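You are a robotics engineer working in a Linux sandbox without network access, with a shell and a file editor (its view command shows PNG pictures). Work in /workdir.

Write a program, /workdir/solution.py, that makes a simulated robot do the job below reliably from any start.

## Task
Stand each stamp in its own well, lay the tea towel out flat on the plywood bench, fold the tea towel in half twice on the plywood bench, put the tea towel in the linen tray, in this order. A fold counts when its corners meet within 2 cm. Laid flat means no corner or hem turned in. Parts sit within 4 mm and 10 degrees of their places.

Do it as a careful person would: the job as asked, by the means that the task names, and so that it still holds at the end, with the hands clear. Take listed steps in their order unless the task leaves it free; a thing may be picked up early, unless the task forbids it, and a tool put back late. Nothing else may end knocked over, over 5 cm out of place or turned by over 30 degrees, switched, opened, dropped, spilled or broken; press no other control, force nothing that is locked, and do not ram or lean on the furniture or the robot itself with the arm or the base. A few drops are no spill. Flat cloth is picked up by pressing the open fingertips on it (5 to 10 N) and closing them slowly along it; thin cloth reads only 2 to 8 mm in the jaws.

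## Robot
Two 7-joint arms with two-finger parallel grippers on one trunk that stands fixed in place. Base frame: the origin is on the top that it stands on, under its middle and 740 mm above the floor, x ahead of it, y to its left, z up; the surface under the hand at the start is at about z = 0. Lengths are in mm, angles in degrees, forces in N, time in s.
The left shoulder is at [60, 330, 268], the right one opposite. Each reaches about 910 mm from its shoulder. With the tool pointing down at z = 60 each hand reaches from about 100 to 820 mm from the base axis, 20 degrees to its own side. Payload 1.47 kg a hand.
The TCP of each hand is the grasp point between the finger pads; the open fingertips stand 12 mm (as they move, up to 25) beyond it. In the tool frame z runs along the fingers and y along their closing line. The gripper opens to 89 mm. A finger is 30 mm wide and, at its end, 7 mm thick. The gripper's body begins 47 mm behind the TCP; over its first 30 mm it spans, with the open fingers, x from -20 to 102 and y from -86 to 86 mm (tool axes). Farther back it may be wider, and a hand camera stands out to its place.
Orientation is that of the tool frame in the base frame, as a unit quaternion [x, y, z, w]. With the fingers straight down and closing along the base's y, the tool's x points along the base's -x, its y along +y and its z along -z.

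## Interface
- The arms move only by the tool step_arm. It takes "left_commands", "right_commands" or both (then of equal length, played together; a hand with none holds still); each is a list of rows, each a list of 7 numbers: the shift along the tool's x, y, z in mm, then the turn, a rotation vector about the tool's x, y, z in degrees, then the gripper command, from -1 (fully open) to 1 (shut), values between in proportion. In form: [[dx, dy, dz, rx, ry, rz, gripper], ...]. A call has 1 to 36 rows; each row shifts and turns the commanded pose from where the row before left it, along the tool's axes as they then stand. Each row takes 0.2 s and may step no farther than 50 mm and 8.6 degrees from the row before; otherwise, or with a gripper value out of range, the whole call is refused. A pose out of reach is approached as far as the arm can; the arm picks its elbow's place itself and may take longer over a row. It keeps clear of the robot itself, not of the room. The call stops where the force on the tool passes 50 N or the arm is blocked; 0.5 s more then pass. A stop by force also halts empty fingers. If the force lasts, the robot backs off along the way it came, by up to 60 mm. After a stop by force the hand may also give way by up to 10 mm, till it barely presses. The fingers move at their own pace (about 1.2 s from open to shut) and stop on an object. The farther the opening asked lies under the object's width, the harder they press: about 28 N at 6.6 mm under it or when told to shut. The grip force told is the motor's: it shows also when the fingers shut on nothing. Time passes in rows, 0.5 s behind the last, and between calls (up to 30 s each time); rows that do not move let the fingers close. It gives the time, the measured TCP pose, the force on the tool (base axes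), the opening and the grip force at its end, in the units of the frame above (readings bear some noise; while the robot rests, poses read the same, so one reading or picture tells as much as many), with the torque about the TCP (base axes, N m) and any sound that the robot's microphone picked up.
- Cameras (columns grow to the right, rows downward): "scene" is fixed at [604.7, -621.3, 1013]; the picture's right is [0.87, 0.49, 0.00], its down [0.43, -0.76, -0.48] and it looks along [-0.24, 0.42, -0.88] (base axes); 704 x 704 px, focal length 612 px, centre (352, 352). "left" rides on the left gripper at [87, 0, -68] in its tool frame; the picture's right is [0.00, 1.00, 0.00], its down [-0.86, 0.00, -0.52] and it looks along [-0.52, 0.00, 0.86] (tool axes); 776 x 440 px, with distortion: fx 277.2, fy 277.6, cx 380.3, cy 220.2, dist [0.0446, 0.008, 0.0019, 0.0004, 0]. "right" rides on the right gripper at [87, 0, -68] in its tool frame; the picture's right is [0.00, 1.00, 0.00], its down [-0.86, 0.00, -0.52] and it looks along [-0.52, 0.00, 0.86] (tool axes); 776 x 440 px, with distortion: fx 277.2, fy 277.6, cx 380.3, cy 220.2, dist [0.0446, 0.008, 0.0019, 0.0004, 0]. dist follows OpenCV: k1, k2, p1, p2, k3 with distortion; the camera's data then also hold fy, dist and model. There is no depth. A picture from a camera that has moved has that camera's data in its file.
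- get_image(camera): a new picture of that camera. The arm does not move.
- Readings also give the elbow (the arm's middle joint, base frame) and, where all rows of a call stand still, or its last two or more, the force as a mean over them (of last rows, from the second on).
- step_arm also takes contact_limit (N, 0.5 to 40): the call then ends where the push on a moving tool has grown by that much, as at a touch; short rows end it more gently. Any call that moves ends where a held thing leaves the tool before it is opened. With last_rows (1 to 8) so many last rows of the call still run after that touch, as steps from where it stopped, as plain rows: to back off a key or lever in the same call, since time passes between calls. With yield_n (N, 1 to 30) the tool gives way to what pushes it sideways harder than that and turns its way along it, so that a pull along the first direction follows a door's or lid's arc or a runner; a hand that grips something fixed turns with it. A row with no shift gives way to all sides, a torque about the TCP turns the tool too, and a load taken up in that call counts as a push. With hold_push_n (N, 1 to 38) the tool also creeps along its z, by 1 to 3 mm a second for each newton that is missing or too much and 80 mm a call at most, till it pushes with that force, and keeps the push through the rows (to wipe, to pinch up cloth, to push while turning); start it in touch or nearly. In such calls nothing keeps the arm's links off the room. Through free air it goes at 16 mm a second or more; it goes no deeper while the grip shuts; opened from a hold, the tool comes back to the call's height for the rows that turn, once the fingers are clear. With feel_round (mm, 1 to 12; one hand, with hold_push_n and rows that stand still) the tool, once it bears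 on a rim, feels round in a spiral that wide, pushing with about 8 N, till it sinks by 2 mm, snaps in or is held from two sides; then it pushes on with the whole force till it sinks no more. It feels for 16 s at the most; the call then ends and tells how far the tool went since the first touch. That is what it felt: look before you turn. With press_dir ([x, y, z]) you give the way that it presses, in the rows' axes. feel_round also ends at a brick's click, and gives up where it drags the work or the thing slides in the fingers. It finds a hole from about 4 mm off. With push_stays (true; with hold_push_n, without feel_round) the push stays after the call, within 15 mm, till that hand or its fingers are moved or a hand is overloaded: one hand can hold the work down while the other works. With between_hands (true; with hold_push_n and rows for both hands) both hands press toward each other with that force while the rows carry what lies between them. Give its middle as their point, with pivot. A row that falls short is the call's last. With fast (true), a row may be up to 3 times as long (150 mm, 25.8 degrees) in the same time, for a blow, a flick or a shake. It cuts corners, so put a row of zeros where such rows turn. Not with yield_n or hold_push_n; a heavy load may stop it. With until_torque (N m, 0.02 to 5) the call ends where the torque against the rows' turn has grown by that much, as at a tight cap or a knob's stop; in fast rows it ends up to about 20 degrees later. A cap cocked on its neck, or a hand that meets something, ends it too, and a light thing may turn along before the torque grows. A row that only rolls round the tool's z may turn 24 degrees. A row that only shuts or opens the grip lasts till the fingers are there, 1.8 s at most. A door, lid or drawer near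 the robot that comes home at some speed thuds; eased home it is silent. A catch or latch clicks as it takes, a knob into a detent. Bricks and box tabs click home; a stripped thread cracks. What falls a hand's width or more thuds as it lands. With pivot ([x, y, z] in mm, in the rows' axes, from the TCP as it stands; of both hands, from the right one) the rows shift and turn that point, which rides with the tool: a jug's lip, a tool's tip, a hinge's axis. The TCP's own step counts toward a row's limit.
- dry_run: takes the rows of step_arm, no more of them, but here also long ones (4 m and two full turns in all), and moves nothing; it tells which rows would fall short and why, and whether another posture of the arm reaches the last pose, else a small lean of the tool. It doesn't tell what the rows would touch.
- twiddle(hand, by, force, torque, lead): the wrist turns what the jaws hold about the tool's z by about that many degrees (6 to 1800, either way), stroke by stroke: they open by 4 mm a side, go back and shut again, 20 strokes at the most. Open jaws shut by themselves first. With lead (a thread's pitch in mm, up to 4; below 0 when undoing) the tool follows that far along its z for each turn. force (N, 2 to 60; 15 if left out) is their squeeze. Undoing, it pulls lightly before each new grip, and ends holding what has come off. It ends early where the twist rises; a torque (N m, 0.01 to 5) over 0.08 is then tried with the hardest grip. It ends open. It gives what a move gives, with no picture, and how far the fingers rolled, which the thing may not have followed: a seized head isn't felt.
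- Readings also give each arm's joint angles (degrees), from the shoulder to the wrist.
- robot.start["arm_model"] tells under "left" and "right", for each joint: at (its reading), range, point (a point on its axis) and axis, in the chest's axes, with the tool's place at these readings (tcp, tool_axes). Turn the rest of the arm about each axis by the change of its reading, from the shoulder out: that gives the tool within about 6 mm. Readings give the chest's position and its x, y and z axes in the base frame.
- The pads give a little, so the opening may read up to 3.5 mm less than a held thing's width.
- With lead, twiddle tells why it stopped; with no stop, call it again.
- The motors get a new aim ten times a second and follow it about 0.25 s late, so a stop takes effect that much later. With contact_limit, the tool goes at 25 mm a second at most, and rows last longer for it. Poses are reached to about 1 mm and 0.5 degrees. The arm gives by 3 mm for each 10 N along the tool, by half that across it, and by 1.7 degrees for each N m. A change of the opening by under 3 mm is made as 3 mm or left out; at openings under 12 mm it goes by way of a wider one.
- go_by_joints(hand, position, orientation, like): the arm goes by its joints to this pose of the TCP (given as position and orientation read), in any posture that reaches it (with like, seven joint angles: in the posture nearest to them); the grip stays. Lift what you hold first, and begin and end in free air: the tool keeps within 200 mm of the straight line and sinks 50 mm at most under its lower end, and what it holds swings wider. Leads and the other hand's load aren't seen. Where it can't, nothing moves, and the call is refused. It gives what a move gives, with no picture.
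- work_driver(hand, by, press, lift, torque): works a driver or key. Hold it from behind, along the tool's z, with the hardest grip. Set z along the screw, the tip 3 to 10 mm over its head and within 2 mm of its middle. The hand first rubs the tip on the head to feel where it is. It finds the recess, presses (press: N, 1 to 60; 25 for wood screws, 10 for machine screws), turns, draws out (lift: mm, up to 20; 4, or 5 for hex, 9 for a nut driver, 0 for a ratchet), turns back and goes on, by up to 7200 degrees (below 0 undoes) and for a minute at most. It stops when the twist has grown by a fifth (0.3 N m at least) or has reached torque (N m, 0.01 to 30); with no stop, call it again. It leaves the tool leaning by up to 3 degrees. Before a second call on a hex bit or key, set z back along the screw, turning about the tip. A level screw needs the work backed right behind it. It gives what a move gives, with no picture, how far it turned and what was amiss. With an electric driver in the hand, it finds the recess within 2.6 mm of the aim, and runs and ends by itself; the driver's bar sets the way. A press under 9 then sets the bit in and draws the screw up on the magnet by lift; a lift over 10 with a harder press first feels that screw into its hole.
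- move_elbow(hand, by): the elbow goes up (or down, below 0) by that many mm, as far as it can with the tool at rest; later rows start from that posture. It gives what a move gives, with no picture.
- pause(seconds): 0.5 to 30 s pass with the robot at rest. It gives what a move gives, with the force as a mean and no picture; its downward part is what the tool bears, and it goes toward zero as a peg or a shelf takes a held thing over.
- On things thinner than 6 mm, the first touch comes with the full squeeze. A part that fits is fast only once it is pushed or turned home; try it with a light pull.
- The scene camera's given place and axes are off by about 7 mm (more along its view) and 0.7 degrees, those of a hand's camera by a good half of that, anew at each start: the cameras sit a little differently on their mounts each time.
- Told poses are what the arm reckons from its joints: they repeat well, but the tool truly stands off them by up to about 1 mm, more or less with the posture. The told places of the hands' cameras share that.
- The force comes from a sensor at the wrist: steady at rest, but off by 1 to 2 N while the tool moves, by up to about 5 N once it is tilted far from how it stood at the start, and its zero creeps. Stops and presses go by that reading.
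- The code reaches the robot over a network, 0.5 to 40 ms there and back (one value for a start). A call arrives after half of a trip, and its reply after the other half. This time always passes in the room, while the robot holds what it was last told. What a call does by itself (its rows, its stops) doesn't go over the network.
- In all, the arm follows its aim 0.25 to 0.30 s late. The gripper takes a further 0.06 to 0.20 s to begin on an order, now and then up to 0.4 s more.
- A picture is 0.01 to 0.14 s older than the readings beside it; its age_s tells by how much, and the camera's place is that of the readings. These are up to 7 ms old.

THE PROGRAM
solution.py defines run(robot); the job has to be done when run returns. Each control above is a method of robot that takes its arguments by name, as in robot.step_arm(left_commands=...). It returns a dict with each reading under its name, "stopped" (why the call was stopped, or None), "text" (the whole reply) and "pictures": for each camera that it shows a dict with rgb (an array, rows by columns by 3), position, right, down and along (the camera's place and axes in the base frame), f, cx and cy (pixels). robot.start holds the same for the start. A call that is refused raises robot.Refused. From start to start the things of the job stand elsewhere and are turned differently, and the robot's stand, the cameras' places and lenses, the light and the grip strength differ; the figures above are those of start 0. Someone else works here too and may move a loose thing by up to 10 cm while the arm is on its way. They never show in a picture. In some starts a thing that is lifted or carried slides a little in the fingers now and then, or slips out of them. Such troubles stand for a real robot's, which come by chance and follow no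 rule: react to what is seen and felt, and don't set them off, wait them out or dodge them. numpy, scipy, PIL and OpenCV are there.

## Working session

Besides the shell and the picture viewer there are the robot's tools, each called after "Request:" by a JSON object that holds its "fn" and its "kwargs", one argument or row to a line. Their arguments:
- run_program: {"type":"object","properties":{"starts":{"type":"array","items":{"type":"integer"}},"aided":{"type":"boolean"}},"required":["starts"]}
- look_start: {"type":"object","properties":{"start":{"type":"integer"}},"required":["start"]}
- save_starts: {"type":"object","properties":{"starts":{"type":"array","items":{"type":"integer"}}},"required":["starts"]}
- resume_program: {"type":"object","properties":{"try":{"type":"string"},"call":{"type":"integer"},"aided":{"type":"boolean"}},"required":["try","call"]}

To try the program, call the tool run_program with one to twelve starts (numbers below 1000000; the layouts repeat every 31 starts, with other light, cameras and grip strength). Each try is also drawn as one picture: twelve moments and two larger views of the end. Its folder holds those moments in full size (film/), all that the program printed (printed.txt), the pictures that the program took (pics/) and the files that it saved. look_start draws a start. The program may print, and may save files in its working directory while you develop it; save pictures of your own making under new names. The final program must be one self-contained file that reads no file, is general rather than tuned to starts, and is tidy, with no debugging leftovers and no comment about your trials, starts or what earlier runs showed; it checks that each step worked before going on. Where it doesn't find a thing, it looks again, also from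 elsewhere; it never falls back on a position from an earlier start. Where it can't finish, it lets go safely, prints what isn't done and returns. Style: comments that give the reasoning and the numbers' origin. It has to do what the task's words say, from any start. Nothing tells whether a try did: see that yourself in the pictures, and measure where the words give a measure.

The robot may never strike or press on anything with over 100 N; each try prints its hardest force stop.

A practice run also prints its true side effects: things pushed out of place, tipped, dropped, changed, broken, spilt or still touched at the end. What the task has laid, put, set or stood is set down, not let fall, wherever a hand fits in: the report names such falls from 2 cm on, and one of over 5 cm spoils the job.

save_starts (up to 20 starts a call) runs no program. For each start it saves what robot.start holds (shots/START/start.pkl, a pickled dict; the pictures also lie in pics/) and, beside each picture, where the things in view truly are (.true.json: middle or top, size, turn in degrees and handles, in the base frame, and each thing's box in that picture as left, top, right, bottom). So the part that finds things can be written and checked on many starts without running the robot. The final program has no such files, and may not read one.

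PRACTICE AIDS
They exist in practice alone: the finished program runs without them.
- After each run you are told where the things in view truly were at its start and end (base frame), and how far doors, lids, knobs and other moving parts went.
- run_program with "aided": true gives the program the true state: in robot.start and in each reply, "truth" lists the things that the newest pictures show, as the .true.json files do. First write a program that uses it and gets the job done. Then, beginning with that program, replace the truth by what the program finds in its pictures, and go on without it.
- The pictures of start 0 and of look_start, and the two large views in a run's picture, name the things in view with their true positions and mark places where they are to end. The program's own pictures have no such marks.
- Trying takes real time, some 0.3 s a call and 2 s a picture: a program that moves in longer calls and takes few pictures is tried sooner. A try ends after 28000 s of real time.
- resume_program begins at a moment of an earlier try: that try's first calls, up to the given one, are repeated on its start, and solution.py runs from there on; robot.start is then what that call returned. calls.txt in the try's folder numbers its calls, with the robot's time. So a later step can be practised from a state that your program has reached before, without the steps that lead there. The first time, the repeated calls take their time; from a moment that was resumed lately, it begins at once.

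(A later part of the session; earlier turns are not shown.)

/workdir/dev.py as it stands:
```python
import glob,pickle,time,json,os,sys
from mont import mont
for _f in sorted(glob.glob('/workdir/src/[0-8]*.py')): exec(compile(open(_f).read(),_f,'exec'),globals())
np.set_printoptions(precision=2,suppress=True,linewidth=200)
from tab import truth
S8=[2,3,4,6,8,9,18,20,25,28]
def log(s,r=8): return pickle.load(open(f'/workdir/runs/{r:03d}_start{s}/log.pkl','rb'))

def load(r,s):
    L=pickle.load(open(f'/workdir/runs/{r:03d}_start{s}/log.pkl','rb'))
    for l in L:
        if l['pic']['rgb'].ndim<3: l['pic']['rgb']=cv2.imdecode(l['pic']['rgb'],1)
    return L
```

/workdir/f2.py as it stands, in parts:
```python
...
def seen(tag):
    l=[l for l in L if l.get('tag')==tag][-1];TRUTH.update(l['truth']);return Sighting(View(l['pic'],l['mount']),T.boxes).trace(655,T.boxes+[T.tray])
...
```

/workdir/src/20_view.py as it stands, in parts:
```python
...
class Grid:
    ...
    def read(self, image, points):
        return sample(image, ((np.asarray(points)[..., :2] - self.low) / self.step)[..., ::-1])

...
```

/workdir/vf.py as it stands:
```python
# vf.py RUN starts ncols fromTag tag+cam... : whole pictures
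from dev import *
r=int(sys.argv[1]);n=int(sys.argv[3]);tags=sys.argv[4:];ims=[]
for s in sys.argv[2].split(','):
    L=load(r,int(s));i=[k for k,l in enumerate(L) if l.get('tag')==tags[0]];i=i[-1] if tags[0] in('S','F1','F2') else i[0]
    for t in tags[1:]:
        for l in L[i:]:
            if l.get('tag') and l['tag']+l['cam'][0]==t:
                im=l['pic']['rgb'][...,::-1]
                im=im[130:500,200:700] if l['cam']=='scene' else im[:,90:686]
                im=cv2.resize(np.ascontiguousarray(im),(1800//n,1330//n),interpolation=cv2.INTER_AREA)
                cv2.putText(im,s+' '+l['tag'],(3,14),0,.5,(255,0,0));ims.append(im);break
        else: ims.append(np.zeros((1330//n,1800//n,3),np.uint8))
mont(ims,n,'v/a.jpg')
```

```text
EXP trouble F2 corner not held

start 49: the program ran to its end; ended at 356 s after 175 calls; force stops 0; side effects: none; picture: runs/026_start49/film.png
truly, at the start (base frame, mm): round stamp middle [497.0, 478.0, 35.0], turned -24.0 degrees; square stamp middle [417.0, 257.0, 35.0], turned -81.0 degrees; triangle stamp middle [476.0, 385.0, 35.0], turned 90.0 degrees; hexagon stamp middle [497.0, 199.0, 26.0], turned 132.0 degrees; oblong stamp middle [406.0, 374.0, 35.0], turned 170.0 degrees; oval stamp middle [397.0, 210.0, 26.0], turned 91.0 degrees; diamond stamp middle [476.0, 287.0, 35.0], turned -119.0 degrees; pentagon stamp middle [409.0, 447.0, 35.0], turned 90.0 degrees; tea towel middle [305.0, -7.0, 13.0], its own corners [[455.0, -4.0, 1.0], [418.0, 79.0, 29.0], [155.0, 42.0, 1.0], [188.0, -67.0, 1.0]], 40% lying open; linen tray top [315.0, -377.0, 4.0], turned 101.0 degrees; stamp board middle [356.0, 355.0, 5.0], turned 90.0 degrees; stamp holder middle [286.0, 355.0, 18.0], turned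 90.0 degrees
truly, at the end (base frame, mm): round stamp middle [497.0, 478.0, 35.0], turned -24.0 degrees; square stamp middle [417.0, 257.0, 35.0], turned -81.0 degrees; triangle stamp middle [476.0, 385.0, 35.0], turned 90.0 degrees; hexagon stamp middle [497.0, 199.0, 26.0], turned 132.0 degrees; oblong stamp middle [406.0, 374.0, 35.0], turned 170.0 degrees; oval stamp middle [397.0, 210.0, 26.0], turned 91.0 degrees; diamond stamp middle [476.0, 287.0, 35.0], turned -119.0 degrees; pentagon stamp middle [409.0, 447.0, 35.0], turned 90.0 degrees; tea towel middle [360.0, -394.0, 17.0], its own corners [[442.0, -310.0, 23.0], [432.0, -327.0, 34.0], [360.0, -454.0, 8.0], [443.0, -311.0, 5.0]], 24% lying open; plywood bench top [136.0, 10.0, 0.0], turned 90.0 degrees; linen tray top [315.0, -377.0, 4.0], turned 101.0 degrees; stamp board middle [356.0, 355.0, 5.0], turned 90.0 degrees; stamp holder middle [286.0, 355.0, 18.0], turned 90.0 degrees; linen tray middle [315.0, -377.0, 13.0], turned 101.0 degrees
truly, parts that move: brown carton back bottom flap turns from 90 (shut) to 0 (open) degrees: 0 at the start, 0 to 0 on the way, 0 at the end; brown carton right bottom flap turns from 90 (shut) to 0 (open) degrees: -0 at the start, -0 to -0 on the way, -0 at the end; brown carton left bottom flap turns from 90 (shut) to 0 (open) degrees: 0 at the start, 0 to 0 on the way, 0 at the end; brown carton front bottom flap turns from 90 (shut) to 0 (open) degrees: 0 at the start, 0 to 0 on the way, 0 at the end; brown carton back wall turns from 90 (shut) to 0 (open) degrees: 178 at the start, 178 to 178 on the way, 178 at the end; brown carton left wall turns from 90 (shut) to 0 (open) degrees: 2 at the start, 2 to 2 on the way, 2 at the end
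EXP flat ('push', 32) 1 [[-32,85,6],[-35,-221,1],[-451,116,15],[-444,-182,21]] [298, 306]
EXP out [[24,104,5],[24,-202,-11],[-395,131,15],[-383,-168,21]] [299, 306]
EXP face l 1.5 [[-3,0,-25]]
EXP face r 2.0 [[1,-1,-22]]
EXP back [[16,112,-12],[1,-193,1],[-317,103,182],[-318,-196,182]] [299, 305]
EXP F1 [[31,148,-28],[16,148,9],[38,-158,-30],[30,-163,-29]] [16, 37]
EXP slid-40 f4 [[3,150,1],[-20,149,7],[7,-156,0],[1,-163,1]] [9, 24]
EXP slid40 f4 [[34,148,-30],[18,148,2],[42,-157,-33],[32,-162,-31]] [18, 32]
EXP spine [[33,148,-29],[17,147,2],[39,-160,-30],[30,-165,-29]] [19, 31]
EXP face r 3.5 [[1,0,-11],[-22,0,-20]]
EXP F2 [[34,164,-6],[25,154,-9],[14,152,24],[-7,150,-40]] 67
EXP face l 6.5 [[16,3,-23],[-18,4,-15],[-35,-35,16],[2,0,-18]]
EXP face r 7.5 []
EXP T [[-111,-310,23],[-110,-311,5],[-121,-327,34],[-193,-454,8]] 166

start 57: the program ran to its end; ended at 199 s after 93 calls; force stops 1, the hardest at 50 N; side effects: none; picture: runs/026_start57/film.png
truly, at the start (base frame, mm): round stamp middle [558.0, 509.0, 13.0], turned 35.0 degrees; square stamp middle [424.0, 255.0, 35.0], turned -14.0 degrees; triangle stamp middle [552.0, 355.0, 35.0], turned 91.0 degrees; hexagon stamp middle [531.0, 215.0, 35.0], turned 90.0 degrees; oblong stamp middle [431.0, 322.0, 35.0], turned 4.0 degrees; oval stamp middle [451.0, 208.0, 35.0], turned 92.0 degrees; diamond stamp middle [544.0, 151.0, 26.0], turned -143.0 degrees; pentagon stamp middle [452.0, 379.0, 35.0], turned -146.0 degrees; tea towel middle [377.0, -91.0, 10.0], its own corners [[528.0, -85.0, 1.0], [484.0, -12.0, 29.0], [226.0, -45.0, 1.0], [260.0, -155.0, 1.0]], 42% lying open; plywood bench top [186.0, -40.0, 0.0], turned 90.0 degrees; linen tray top [357.0, -434.0, 4.0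], turned 97.0 degrees; stamp holder middle [336.0, 305.0, 18.0], turned 90.0 degrees; stamp board middle [406.0, 305.0, 5.0], turned 90.0 degrees
truly, at the end (base frame, mm): round stamp middle [558.0, 509.0, 13.0], turned 35.0 degrees; square stamp middle [424.0, 255.0, 35.0], turned -14.0 degrees; triangle stamp middle [552.0, 355.0, 35.0], turned 91.0 degrees; hexagon stamp middle [531.0, 215.0, 35.0], turned 90.0 degrees; oblong stamp middle [431.0, 322.0, 35.0], turned 4.0 degrees; oval stamp middle [451.0, 208.0, 35.0], turned 92.0 degrees; diamond stamp middle [592.0, 183.0, 10.0], turned -51.0 degrees; pentagon stamp middle [452.0, 379.0, 35.0], turned -146.0 degrees; tea towel middle [470.0, -85.0, 3.0], its own corners [[571.0, 74.0, 5.0], [567.0, 78.0, 1.0], [585.0, -237.0, 1.0], [573.0, -236.0, 5.0]], 52% lying open; plywood bench top [186.0, -40.0, 0.0], turned 90.0 degrees; linen tray top [357.0, -434.0, 4.0], turned 97.0 degrees; linen tray middle [357.0, -434.0, 13.0], turned 97.0 degrees; stamp board middle [406.0, 305.0, 5.0], turned 90.0 degrees; stamp holder middle [336.0, 305.0, 18.0], turned 90.0 degrees
truly, parts that move: brown carton back bottom flap turns from 90 (shut) to 0 (open) degrees: 0 at the start, 0 to 0 on the way, 0 at the end; brown carton right bottom flap turns from 90 (shut) to 0 (open) degrees: -0 at the start, -0 to -0 on the way, -0 at the end; brown carton left bottom flap turns from 90 (shut) to 0 (open) degrees: 0 at the start, 0 to 0 on the way, 0 at the end; brown carton back wall turns from 90 (shut) to 0 (open) degrees: 178 at the start, 178 to 178 on the way, 178 at the end; brown carton left wall turns from 90 (shut) to 0 (open) degrees: 2 at the start, 2 to 2 on the way, 2 at the end
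EXP flat ('push', 42) 1 [[-32,105,8],[-36,-202,1],[-456,88,15],[-460,-223,17]] [307, 311]
EXP out [[27,88,-3],[26,-218,-10],[-400,65,15],[-397,-245,16]] [306, 310]
EXP down stopped in row 8 (left hand): the force  [array([627.2,  82.6, -15. ]), array([ 626.6, -211.8,  -14.5])]
EXP face l 2.0 [[1,2,-25]]
EXP face r 2.0 [[0,0,-22]]
EXP back [[-35,66,1],[-35,-246,1],[-314,83,186],[-316,-212,182]] [295, 312]
EXP trouble F1 stopped in row 24 (left hand): the force on the tool passed its limit at 50 N (t
```

```bash
cd /workdir && cat > an16.py <<'E'
import re,sys,numpy as np,glob
r=int(sys.argv[1])
f=lambda a,n=28:str(np.int32(np.round(a)).tolist()).replace(' ','').ljust(n)
for d in sorted(glob.glob(f'runs/{r:03d}_*'),key=lambda d:int(d.split('start')[1])):
    N=open(d+'/notes.txt').read()
    if 'EXP F1' not in N: continue
    F=float(re.findall(r'EXP seen.* ([\d.]+)\n',N)[-1])
    M=N[N.index('TRUTH back'):N.index('EXP F1')];T=[(t,np.array(eval(c))*1.) for t,c in re.findall(r'TRUTH (\w+) \([\d.]+, [\d.]+, (\[\[.*?\]\])',M)]
    c=T[0][1];o=np.argsort(c[:,2]);low=o[:2][np.argsort(-c[o[:2],1])];top=o[2:][np.argsort(-c[o[2:],1])];print(d.split('start')[1]);last=None
    for k,c in T:
        if k==last or k=='open': continue
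        last=k;c=c.copy();dd=c[:,0]-F;c[:,0]=np.where((dd>-3)&(c[:,2]<0),np.hypot(dd,c[:,2]-1),dd)
        print('   ',k.ljust(5),'low',f(c[low]),'top-low',f(c[top]-c[low]))
E
python an16.py 26; python vf.py 26 0,1,22,36 4 out apexl apexr laidr F1l
```

```text
0
    back  low [[16,111,-13],[10,-199,-5]]  top-low [[-324,-27,196],[-321,-11,186]]
    apex  low [[15,111,-13],[10,-199,-5]]  top-low [[-213,-25,217],[-208,-13,208]]
    laid  low [[32,113,-25],[22,-196,-14]] top-low [[-21,-3,47],[-14,3,34]]    
    F1    low [[39,100,-38],[22,-210,-18]] top-low [[-12,5,34],[1,8,2]]        
1
    back  low [[-36,123,1],[-38,-181,2]]   top-low [[-267,12,181],[-264,32,179]]
    apex  low [[-36,123,1],[-38,-181,2]]   top-low [[-208,13,205],[-204,31,205]]
    laid  low [[-28,122,1],[-16,-183,5]]   top-low [[-8,-3,20],[-21,7,14]]     
    F1    low [[-17,106,1],[-16,-205,3]]   top-low [[-6,3,2],[-22,7,1]]        
5
    back  low [[5,104,-2],[4,-197,0]]      top-low [[-310,13,186],[-312,25,183]]
    apex  low [[5,104,-2],[4,-197,0]]      top-low [[-211,15,210],[-211,23,204]]
    laid  low [[10,107,1],[28,-198,-3]]    top-low [[-6,-5,19],[-27,-1,25]]    
    F1    low [[8,131,-3],[41,-177,-33]]   top-low [[2,-5,12],[-19,-5,23]]     
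22
    back  low [[13,104,-9],[15,-206,-13]]  top-low [[-319,13,194],[-323,31,196]]
    apex  low [[12,104,-9],[15,-206,-13]]  top-low [[-208,15,216],[-212,30,218]]
    laid  low [[17,101,-16],[36,-205,-35]] top-low [[-7,0,37],[-24,2,56]]      
    F1    low [[16,118,-15],[44,-191,-43]] top-low [[9,-7,16],[-17,-5,28]]     
30
    back  low [[-7,58,1],[10,-245,5]]      top-low [[-311,7,181],[-329,9,177]] 
    apex  low [[-7,58,1],[11,-245,4]]      top-low [[-202,8,203],[-222,6,198]] 
    laid  low [[3,58,1],[34,-246,-20]]     top-low [[-13,0,21],[-25,-2,41]]    
    F1    low [[20,37,-15],[33,-271,-25]]  top-low [[4,1,18],[-19,-3,20]]      
31
    back  low [[-34,124,1],[-30,-187,1]]   top-low [[-284,-39,182],[-287,-26,181]]
    apex  low [[-34,124,1],[-30,-187,1]]   top-low [[-211,-38,204],[-215,-28,204]]
    laid  low [[-24,127,1],[-22,-186,1]]   top-low [[-14,-7,28],[-7,2,22]]     
    F1    low [[-4,97,1],[-24,-217,1]]     top-low [[-17,-4,11],[7,4,1]]       
32
    back  low [[-7,136,1],[8,-167,1]]      top-low [[-311,2,181],[-326,9,179]] 
    apex  low [[-12,136,1],[4,-167,1]]     top-low [[-204,3,203],[-219,7,201]] 
    laid  low [[-2,136,1],[29,-167,-6]]    top-low [[-11,0,21],[-28,0,27]]     
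    F1    low [[18,114,-11],[26,-195,-9]]  top-low [[-1,2,11],[-18,0,11]]      
36
    back  low [[-30,96,1],[-18,-215,1]]    top-low [[-289,4,182],[-302,17,181]]
    apex  low [[-30,96,1],[-18,-215,1]]    top-low [[-206,6,203],[-219,16,201]]
    laid  low [[-20,96,1],[6,-215,1]]      top-low [[-12,-4,20],[-24,4,20]]    
    F1    low [[-4,74,1],[4,-239,0]]       top-low [[-5,2,5],[-24,2,5]]        
49
    back  low [[17,112,-12],[2,-193,1]]    top-low [[-334,-9,194],[-320,-3,181]]
    apex  low [[17,113,-14],[2,-193,1]]    top-low [[-219,-9,216],[-204,-5,202]]
    laid  low [[32,115,-28],[12,-193,1]]   top-low [[-21,-2,48],[-13,3,20]]    
    F1    low [[32,148,-28],[31,-163,-29]] top-low [[-15,0,37],[8,5,-1]]       
```

View /workdir/v/a.jpg

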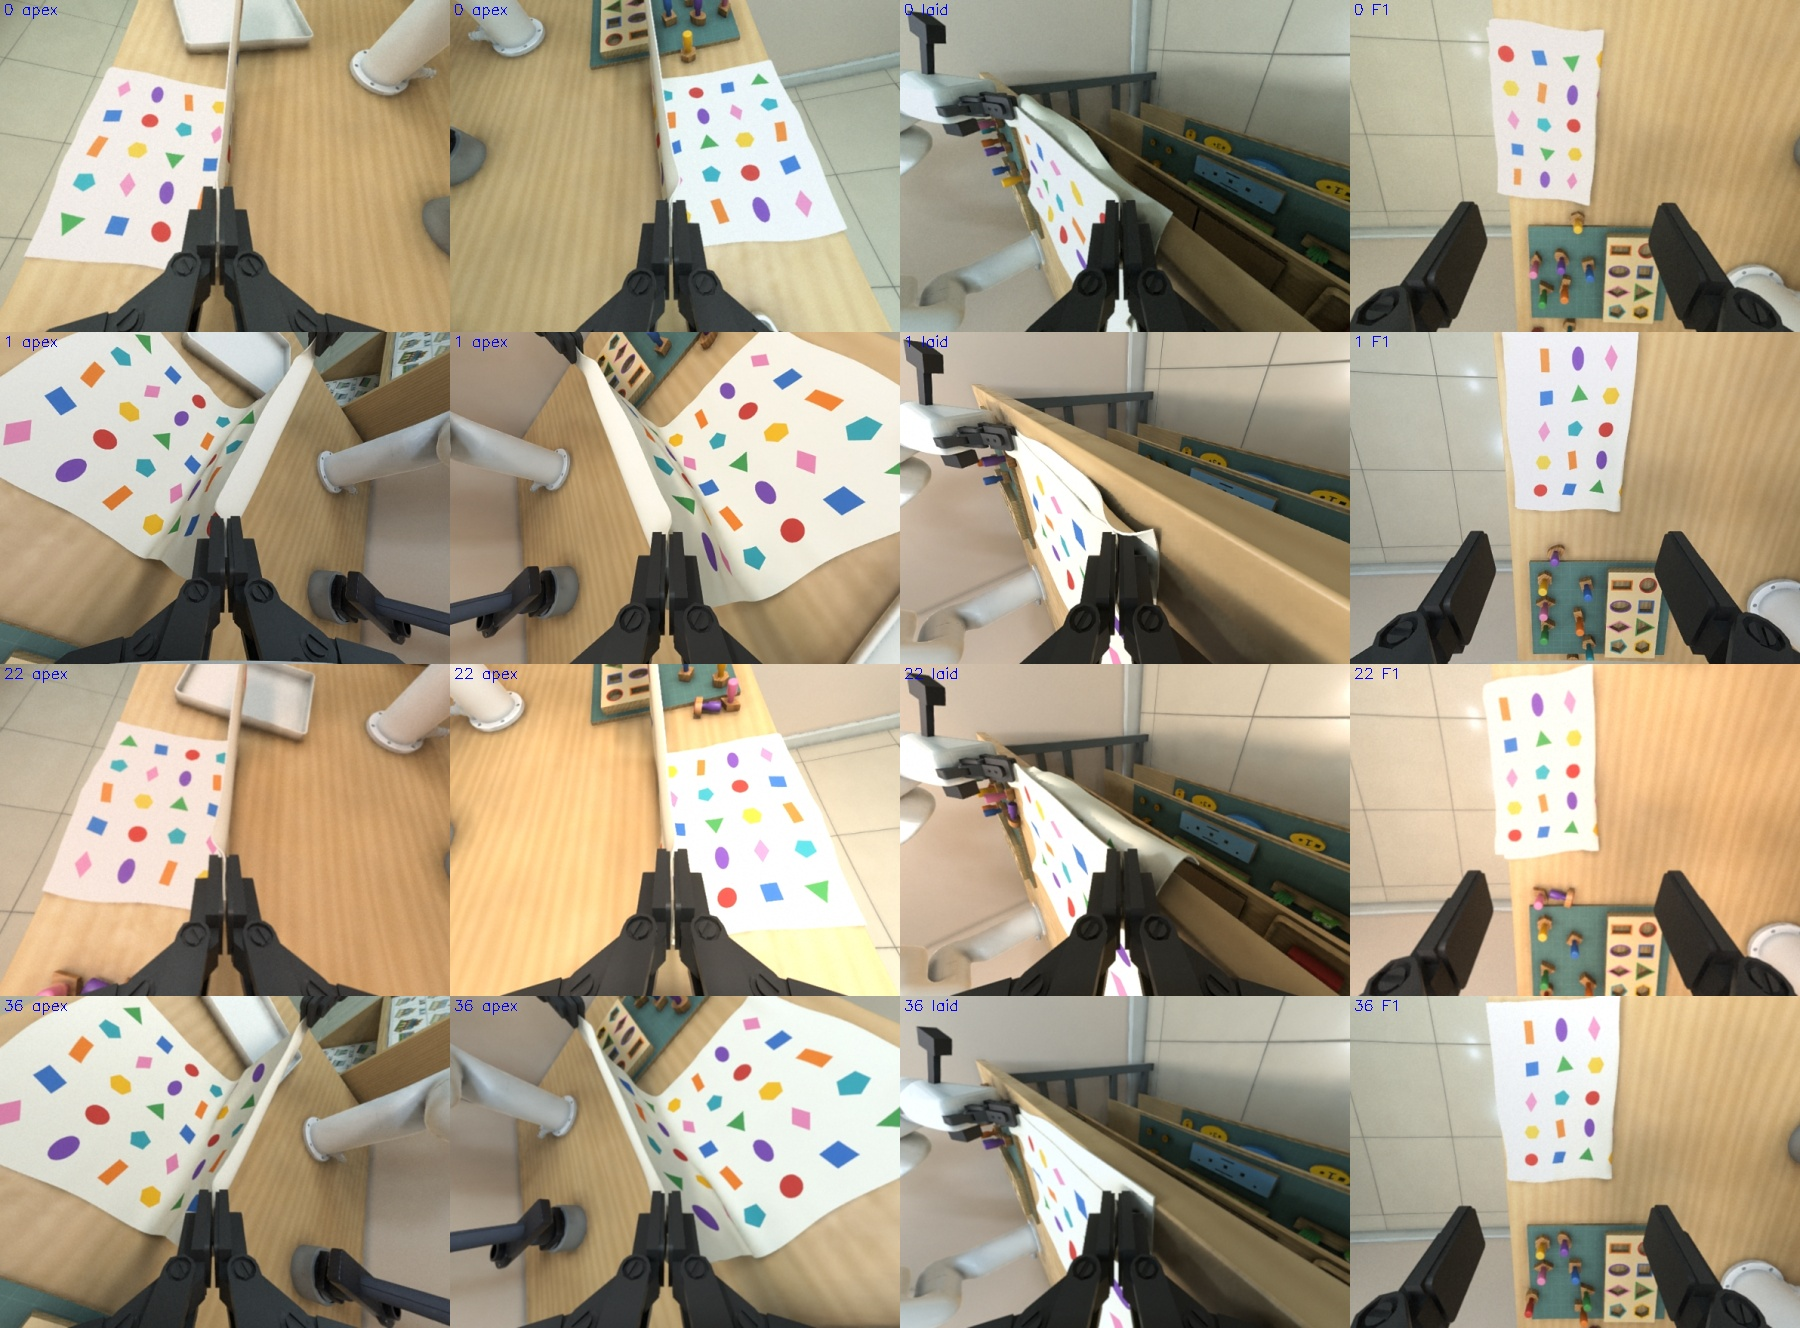

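```bash
cd /workdir && cat an13.py; python an13.py 25; python an13.py 24 | tail -14; python vf.py 26 0,5,22,49 4 F1 besider F2l overs Tr
```

```text
import re,sys,numpy as np,glob
r=int(sys.argv[1]);V=eval(re.search(r'VAR=(.*)',open(glob.glob(f'runs/{r:03d}_*')[0]+'/solution.py').read()).group(1))
f=lambda a,n=24:str(np.int32(a).tolist()).replace(' ','').ljust(n)
for s,v in V.items():
    N=open(f'runs/{r:03d}_start{s}/notes.txt').read()
    if 'EXP F1' not in N: continue
    G=dict(re.findall(r'EXP grip (\w+) (\[.*?\])',N))
    M=N[N.index('EXP grip F1'):];M=M[:M.index('EXP F1')];T={t:np.array(eval(c)) for t,c in re.findall(r'TRUTH (\w+) \([\d.]+, [\d.]+, (\[\[.*?\]\])',M)}
    c=T['pinched'];far=np.argsort(c[:,0])[2:];near=np.argsort(c[:,0])[:2];far=far[np.argsort(-c[far,1])];near=near[np.argsort(-c[near,1])]
    tips=np.array(eval(re.search(r'EXP laid \[.*?\] (\[\[.*\]\])',M).group(1)))
    print(str(s).ljust(2),v['f1'],G['F1'],'laid-tip',f(T['laid'][far]-tips),'open',f(T['open'][far]-T['open'][near]),'end',f(T['F1'][far]-T['F1'][near]),'Bmoved',f((T['laid'][near]-T['apex'][near])[:,:2],18),f((T['F1'][near]-T['apex'][near])[:,:2],18))
0  (10, 36, 0, 8, 8) [2.3, 3.2] laid-tip [[16,19,0],[15,-22,-3]]  open [[-8,-3,3],[-6,2,2]]     end [[-5,-1,12],[2,1,0]]     Bmoved [[11,0],[-8,-1]]   [[16,-2],[-7,-1]] 
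1  (10, 36, 0, 8, 8) [2.3, 2.3] laid-tip [[16,21,-2],[16,-20,-2]] open [[7,-2,0],[-4,4,2]]      end [[6,-1,2],[-5,3,5]]      Bmoved [[-2,0],[11,-1]]   [[3,0],[15,0]]    
5  (10, 36, 0, 8, 8) [1.9, 2.9] laid-tip [[2,26,-4],[14,-21,-2]]  open [[-17,2,19],[-22,0,9]]   end [[-7,2,18],[-20,-1,15]]  Bmoved [[0,3],[27,1]]     [[1,1],[30,0]]    
18 (10, 36, 0, 8, 8) [3.2, 2.3] laid-tip [[16,18,-2],[15,-20,-3]] open [[0,-3,16],[8,4,0]]      end [[-2,-1,16],[9,3,0]]     Bmoved [[10,-1],[-2,-1]]  [[10,-1],[1,0]]   
22 (10, 36, 0, 8, 8) [2.4, 2.8] laid-tip [[1,20,-1],[17,-20,-2]]  open [[-1,-4,19],[-1,4,31]]   end [[5,-6,18],[4,2,39]]     Bmoved [[1,1],[9,2]]      [[1,2],[4,3]]     
26 (10, 36, 0, 8, 8) [2.8, 2.3] laid-tip [[17,22,-2],[15,-16,-2]] open [[7,2,0],[-4,5,1]]       end [[8,3,1],[-5,4,2]]       Bmoved [[-1,0],[7,-1]]    [[1,0],[16,1]]    
30 (10, 36, 0, 8, 8) [2.6, 2.6] laid-tip [[17,19,-1],[1,-1,-3]]   open [[5,2,0],[-13,15,0]]     end [[8,1,0],[-13,15,2]]     Bmoved [[-1,0],[3,1]]     [[3,-1],[6,1]]    
31 (10, 36, 0, 8, 8) [3.1, 4.4] laid-tip [[16,17,3],[16,-19,-2]]  open [[-10,-4,4],[3,3,0]]     end [[-10,0,15],[6,1,0]]     Bmoved [[12,-2],[1,-2]]   [[17,-2],[5,-2]]  
32 (10, 36, 0, 8, 8) [4.4, 2.8] laid-tip [[14,17,-1],[16,-21,-2]] open [[6,-8,0],[-6,2,3]]      end [[6,-6,2],[-6,1,8]]      Bmoved [[-3,1],[10,0]]    [[2,1],[14,0]]    
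36 (10, 36, 0, 8, 8) [2.3, 2.3] laid-tip [[16,21,-3],[-1,-3,-4]]  open [[8,2,0],[-35,12,1]]     end [[11,0,0],[-34,14,2]]    Bmoved [[-3,1],[4,12]]    [[1,0],[9,7]]     
49 (10, 36, 0, 8, 8) [2.5, 2.5] laid-tip [[16,17,-1],[14,-22,-3]] open [[-3,-3,3],[-3,1,2]]     end [[0,-3,7],[9,1,0]]       Bmoved [[9,-1],[-7,2]]    [[13,-2],[-8,1]]  
57 (10, 36, 0, 8, 8) [2.4, 2.4] laid-tip [[14,19,-3],[15,-20,-2]] open [[5,-3,0],[-6,2,3]]      end [[5,-2,2],[-8,0,4]]      Bmoved [[1,0],[10,-1]]    [[4,0],[16,0]]    
0  (10, 36, 0, 8, 8) [2.3, 3.2] laid-tip [[16,17,-2],[14,-20,-2]] open [[-6,-4,3],[5,3,0]]      end [[-6,-2,5],[6,4,1]]      Bmoved [[11,-1],[-2,-2]]  [[14,-2],[1,-2]]  
1  (10, 36, 0, 8, 8) [2.3, 2.3] laid-tip [[14,22,-1],[21,-15,-1]] open [[5,1,0],[-2,5,2]]       end [[5,1,1],[-3,4,2]]       Bmoved [[-2,0],[8,0]]     [[3,0],[14,0]]    
5  (10, 36, 0, 8, 8) [2.4, 3.6] laid-tip [[4,23,-5],[8,-7,-3]]    open [[-29,3,5],[-20,16,3]]   end [[-29,4,5],[-21,17,-1]]  Bmoved [[-1,2],[-8,6]]    [[3,0],[3,5]]     
18 (10, 36, 0, 8, 8) [2.3, 3.2] laid-tip [[15,13,-2],[11,-26,-3]] open [[-3,-8,1],[-2,0,0]]     end [[-3,-9,8],[-3,-1,2]]    Bmoved [[10,0],[2,-2]]    [[13,-1],[5,-2]]  
22 (10, 36, 0, 8, 8) [4.3, 4.8] laid-tip [[-3,23,-5],[16,-17,-2]] open [[-27,-2,2],[-15,3,1]]   end [[-30,-2,2],[-18,4,4]]   Bmoved [[-11,2],[20,1]]   [[-13,2],[24,4]]  
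26 (10, 36, 0, 8, 8) [2.8, 2.8] laid-tip [[16,21,-1],[15,-18,-2]] open [[7,-1,0],[-2,6,2]]      end [[7,0,1],[-2,5,3]]       Bmoved [[-1,0],[7,0]]     [[2,-1],[11,0]]   
30 (10, 36, 0, 8, 8) [4.0, 2.6] laid-tip [[17,20,-1],[1,-2,-3]]   open [[6,0,0],[-12,19,0]]     end [[7,1,0],[-13,18,2]]     Bmoved [[-2,-1],[3,0]]    [[3,-1],[6,1]]    
31 (10, 36, 0, 8, 8) [4.8, 2.3] laid-tip [[15,18,4],[14,-21,-3]]  open [[-8,-5,3],[3,0,0]]      end [[-13,-3,12],[4,0,1]]    Bmoved [[11,0],[-1,0]]    [[16,0],[7,1]]    
32 (10, 36, 0, 8, 8) [3.7, 2.8] laid-tip [[16,16,-2],[15,-21,-2]] open [[3,-5,1],[-4,3,2]]      end [[4,-5,1],[-4,3,2]]      Bmoved [[2,0],[8,0]]      [[5,0],[13,-1]]   
36 (10, 36, 0, 8, 8) [3.7, 2.3] laid-tip [[16,20,-3],[13,-15,-2]] open [[4,-3,0],[0,4,2]]       end [[4,-3,3],[0,5,2]]       Bmoved [[0,2],[2,0]]      [[5,1],[9,1]]     
49 (10, 36, 0, 8, 8) [2.8, 3.2] laid-tip [[15,15,-2],[14,-21,-2]] open [[-7,-5,1],[-7,3,2]]     end [[-8,-3,4],[0,4,2]]      Bmoved [[12,0],[-8,-1]]   [[18,-2],[-6,-1]] 
57 (10, 36, 0, 8, 8) [2.7, 3.2] laid-tip [[14,21,-1],[16,-20,-2]] open [[6,-2,0],[-6,3,2]]      end [[6,-2,0],[-6,2,4]]      Bmoved [[-1,0],[9,0]]     [[2,0],[15,0]]    
```

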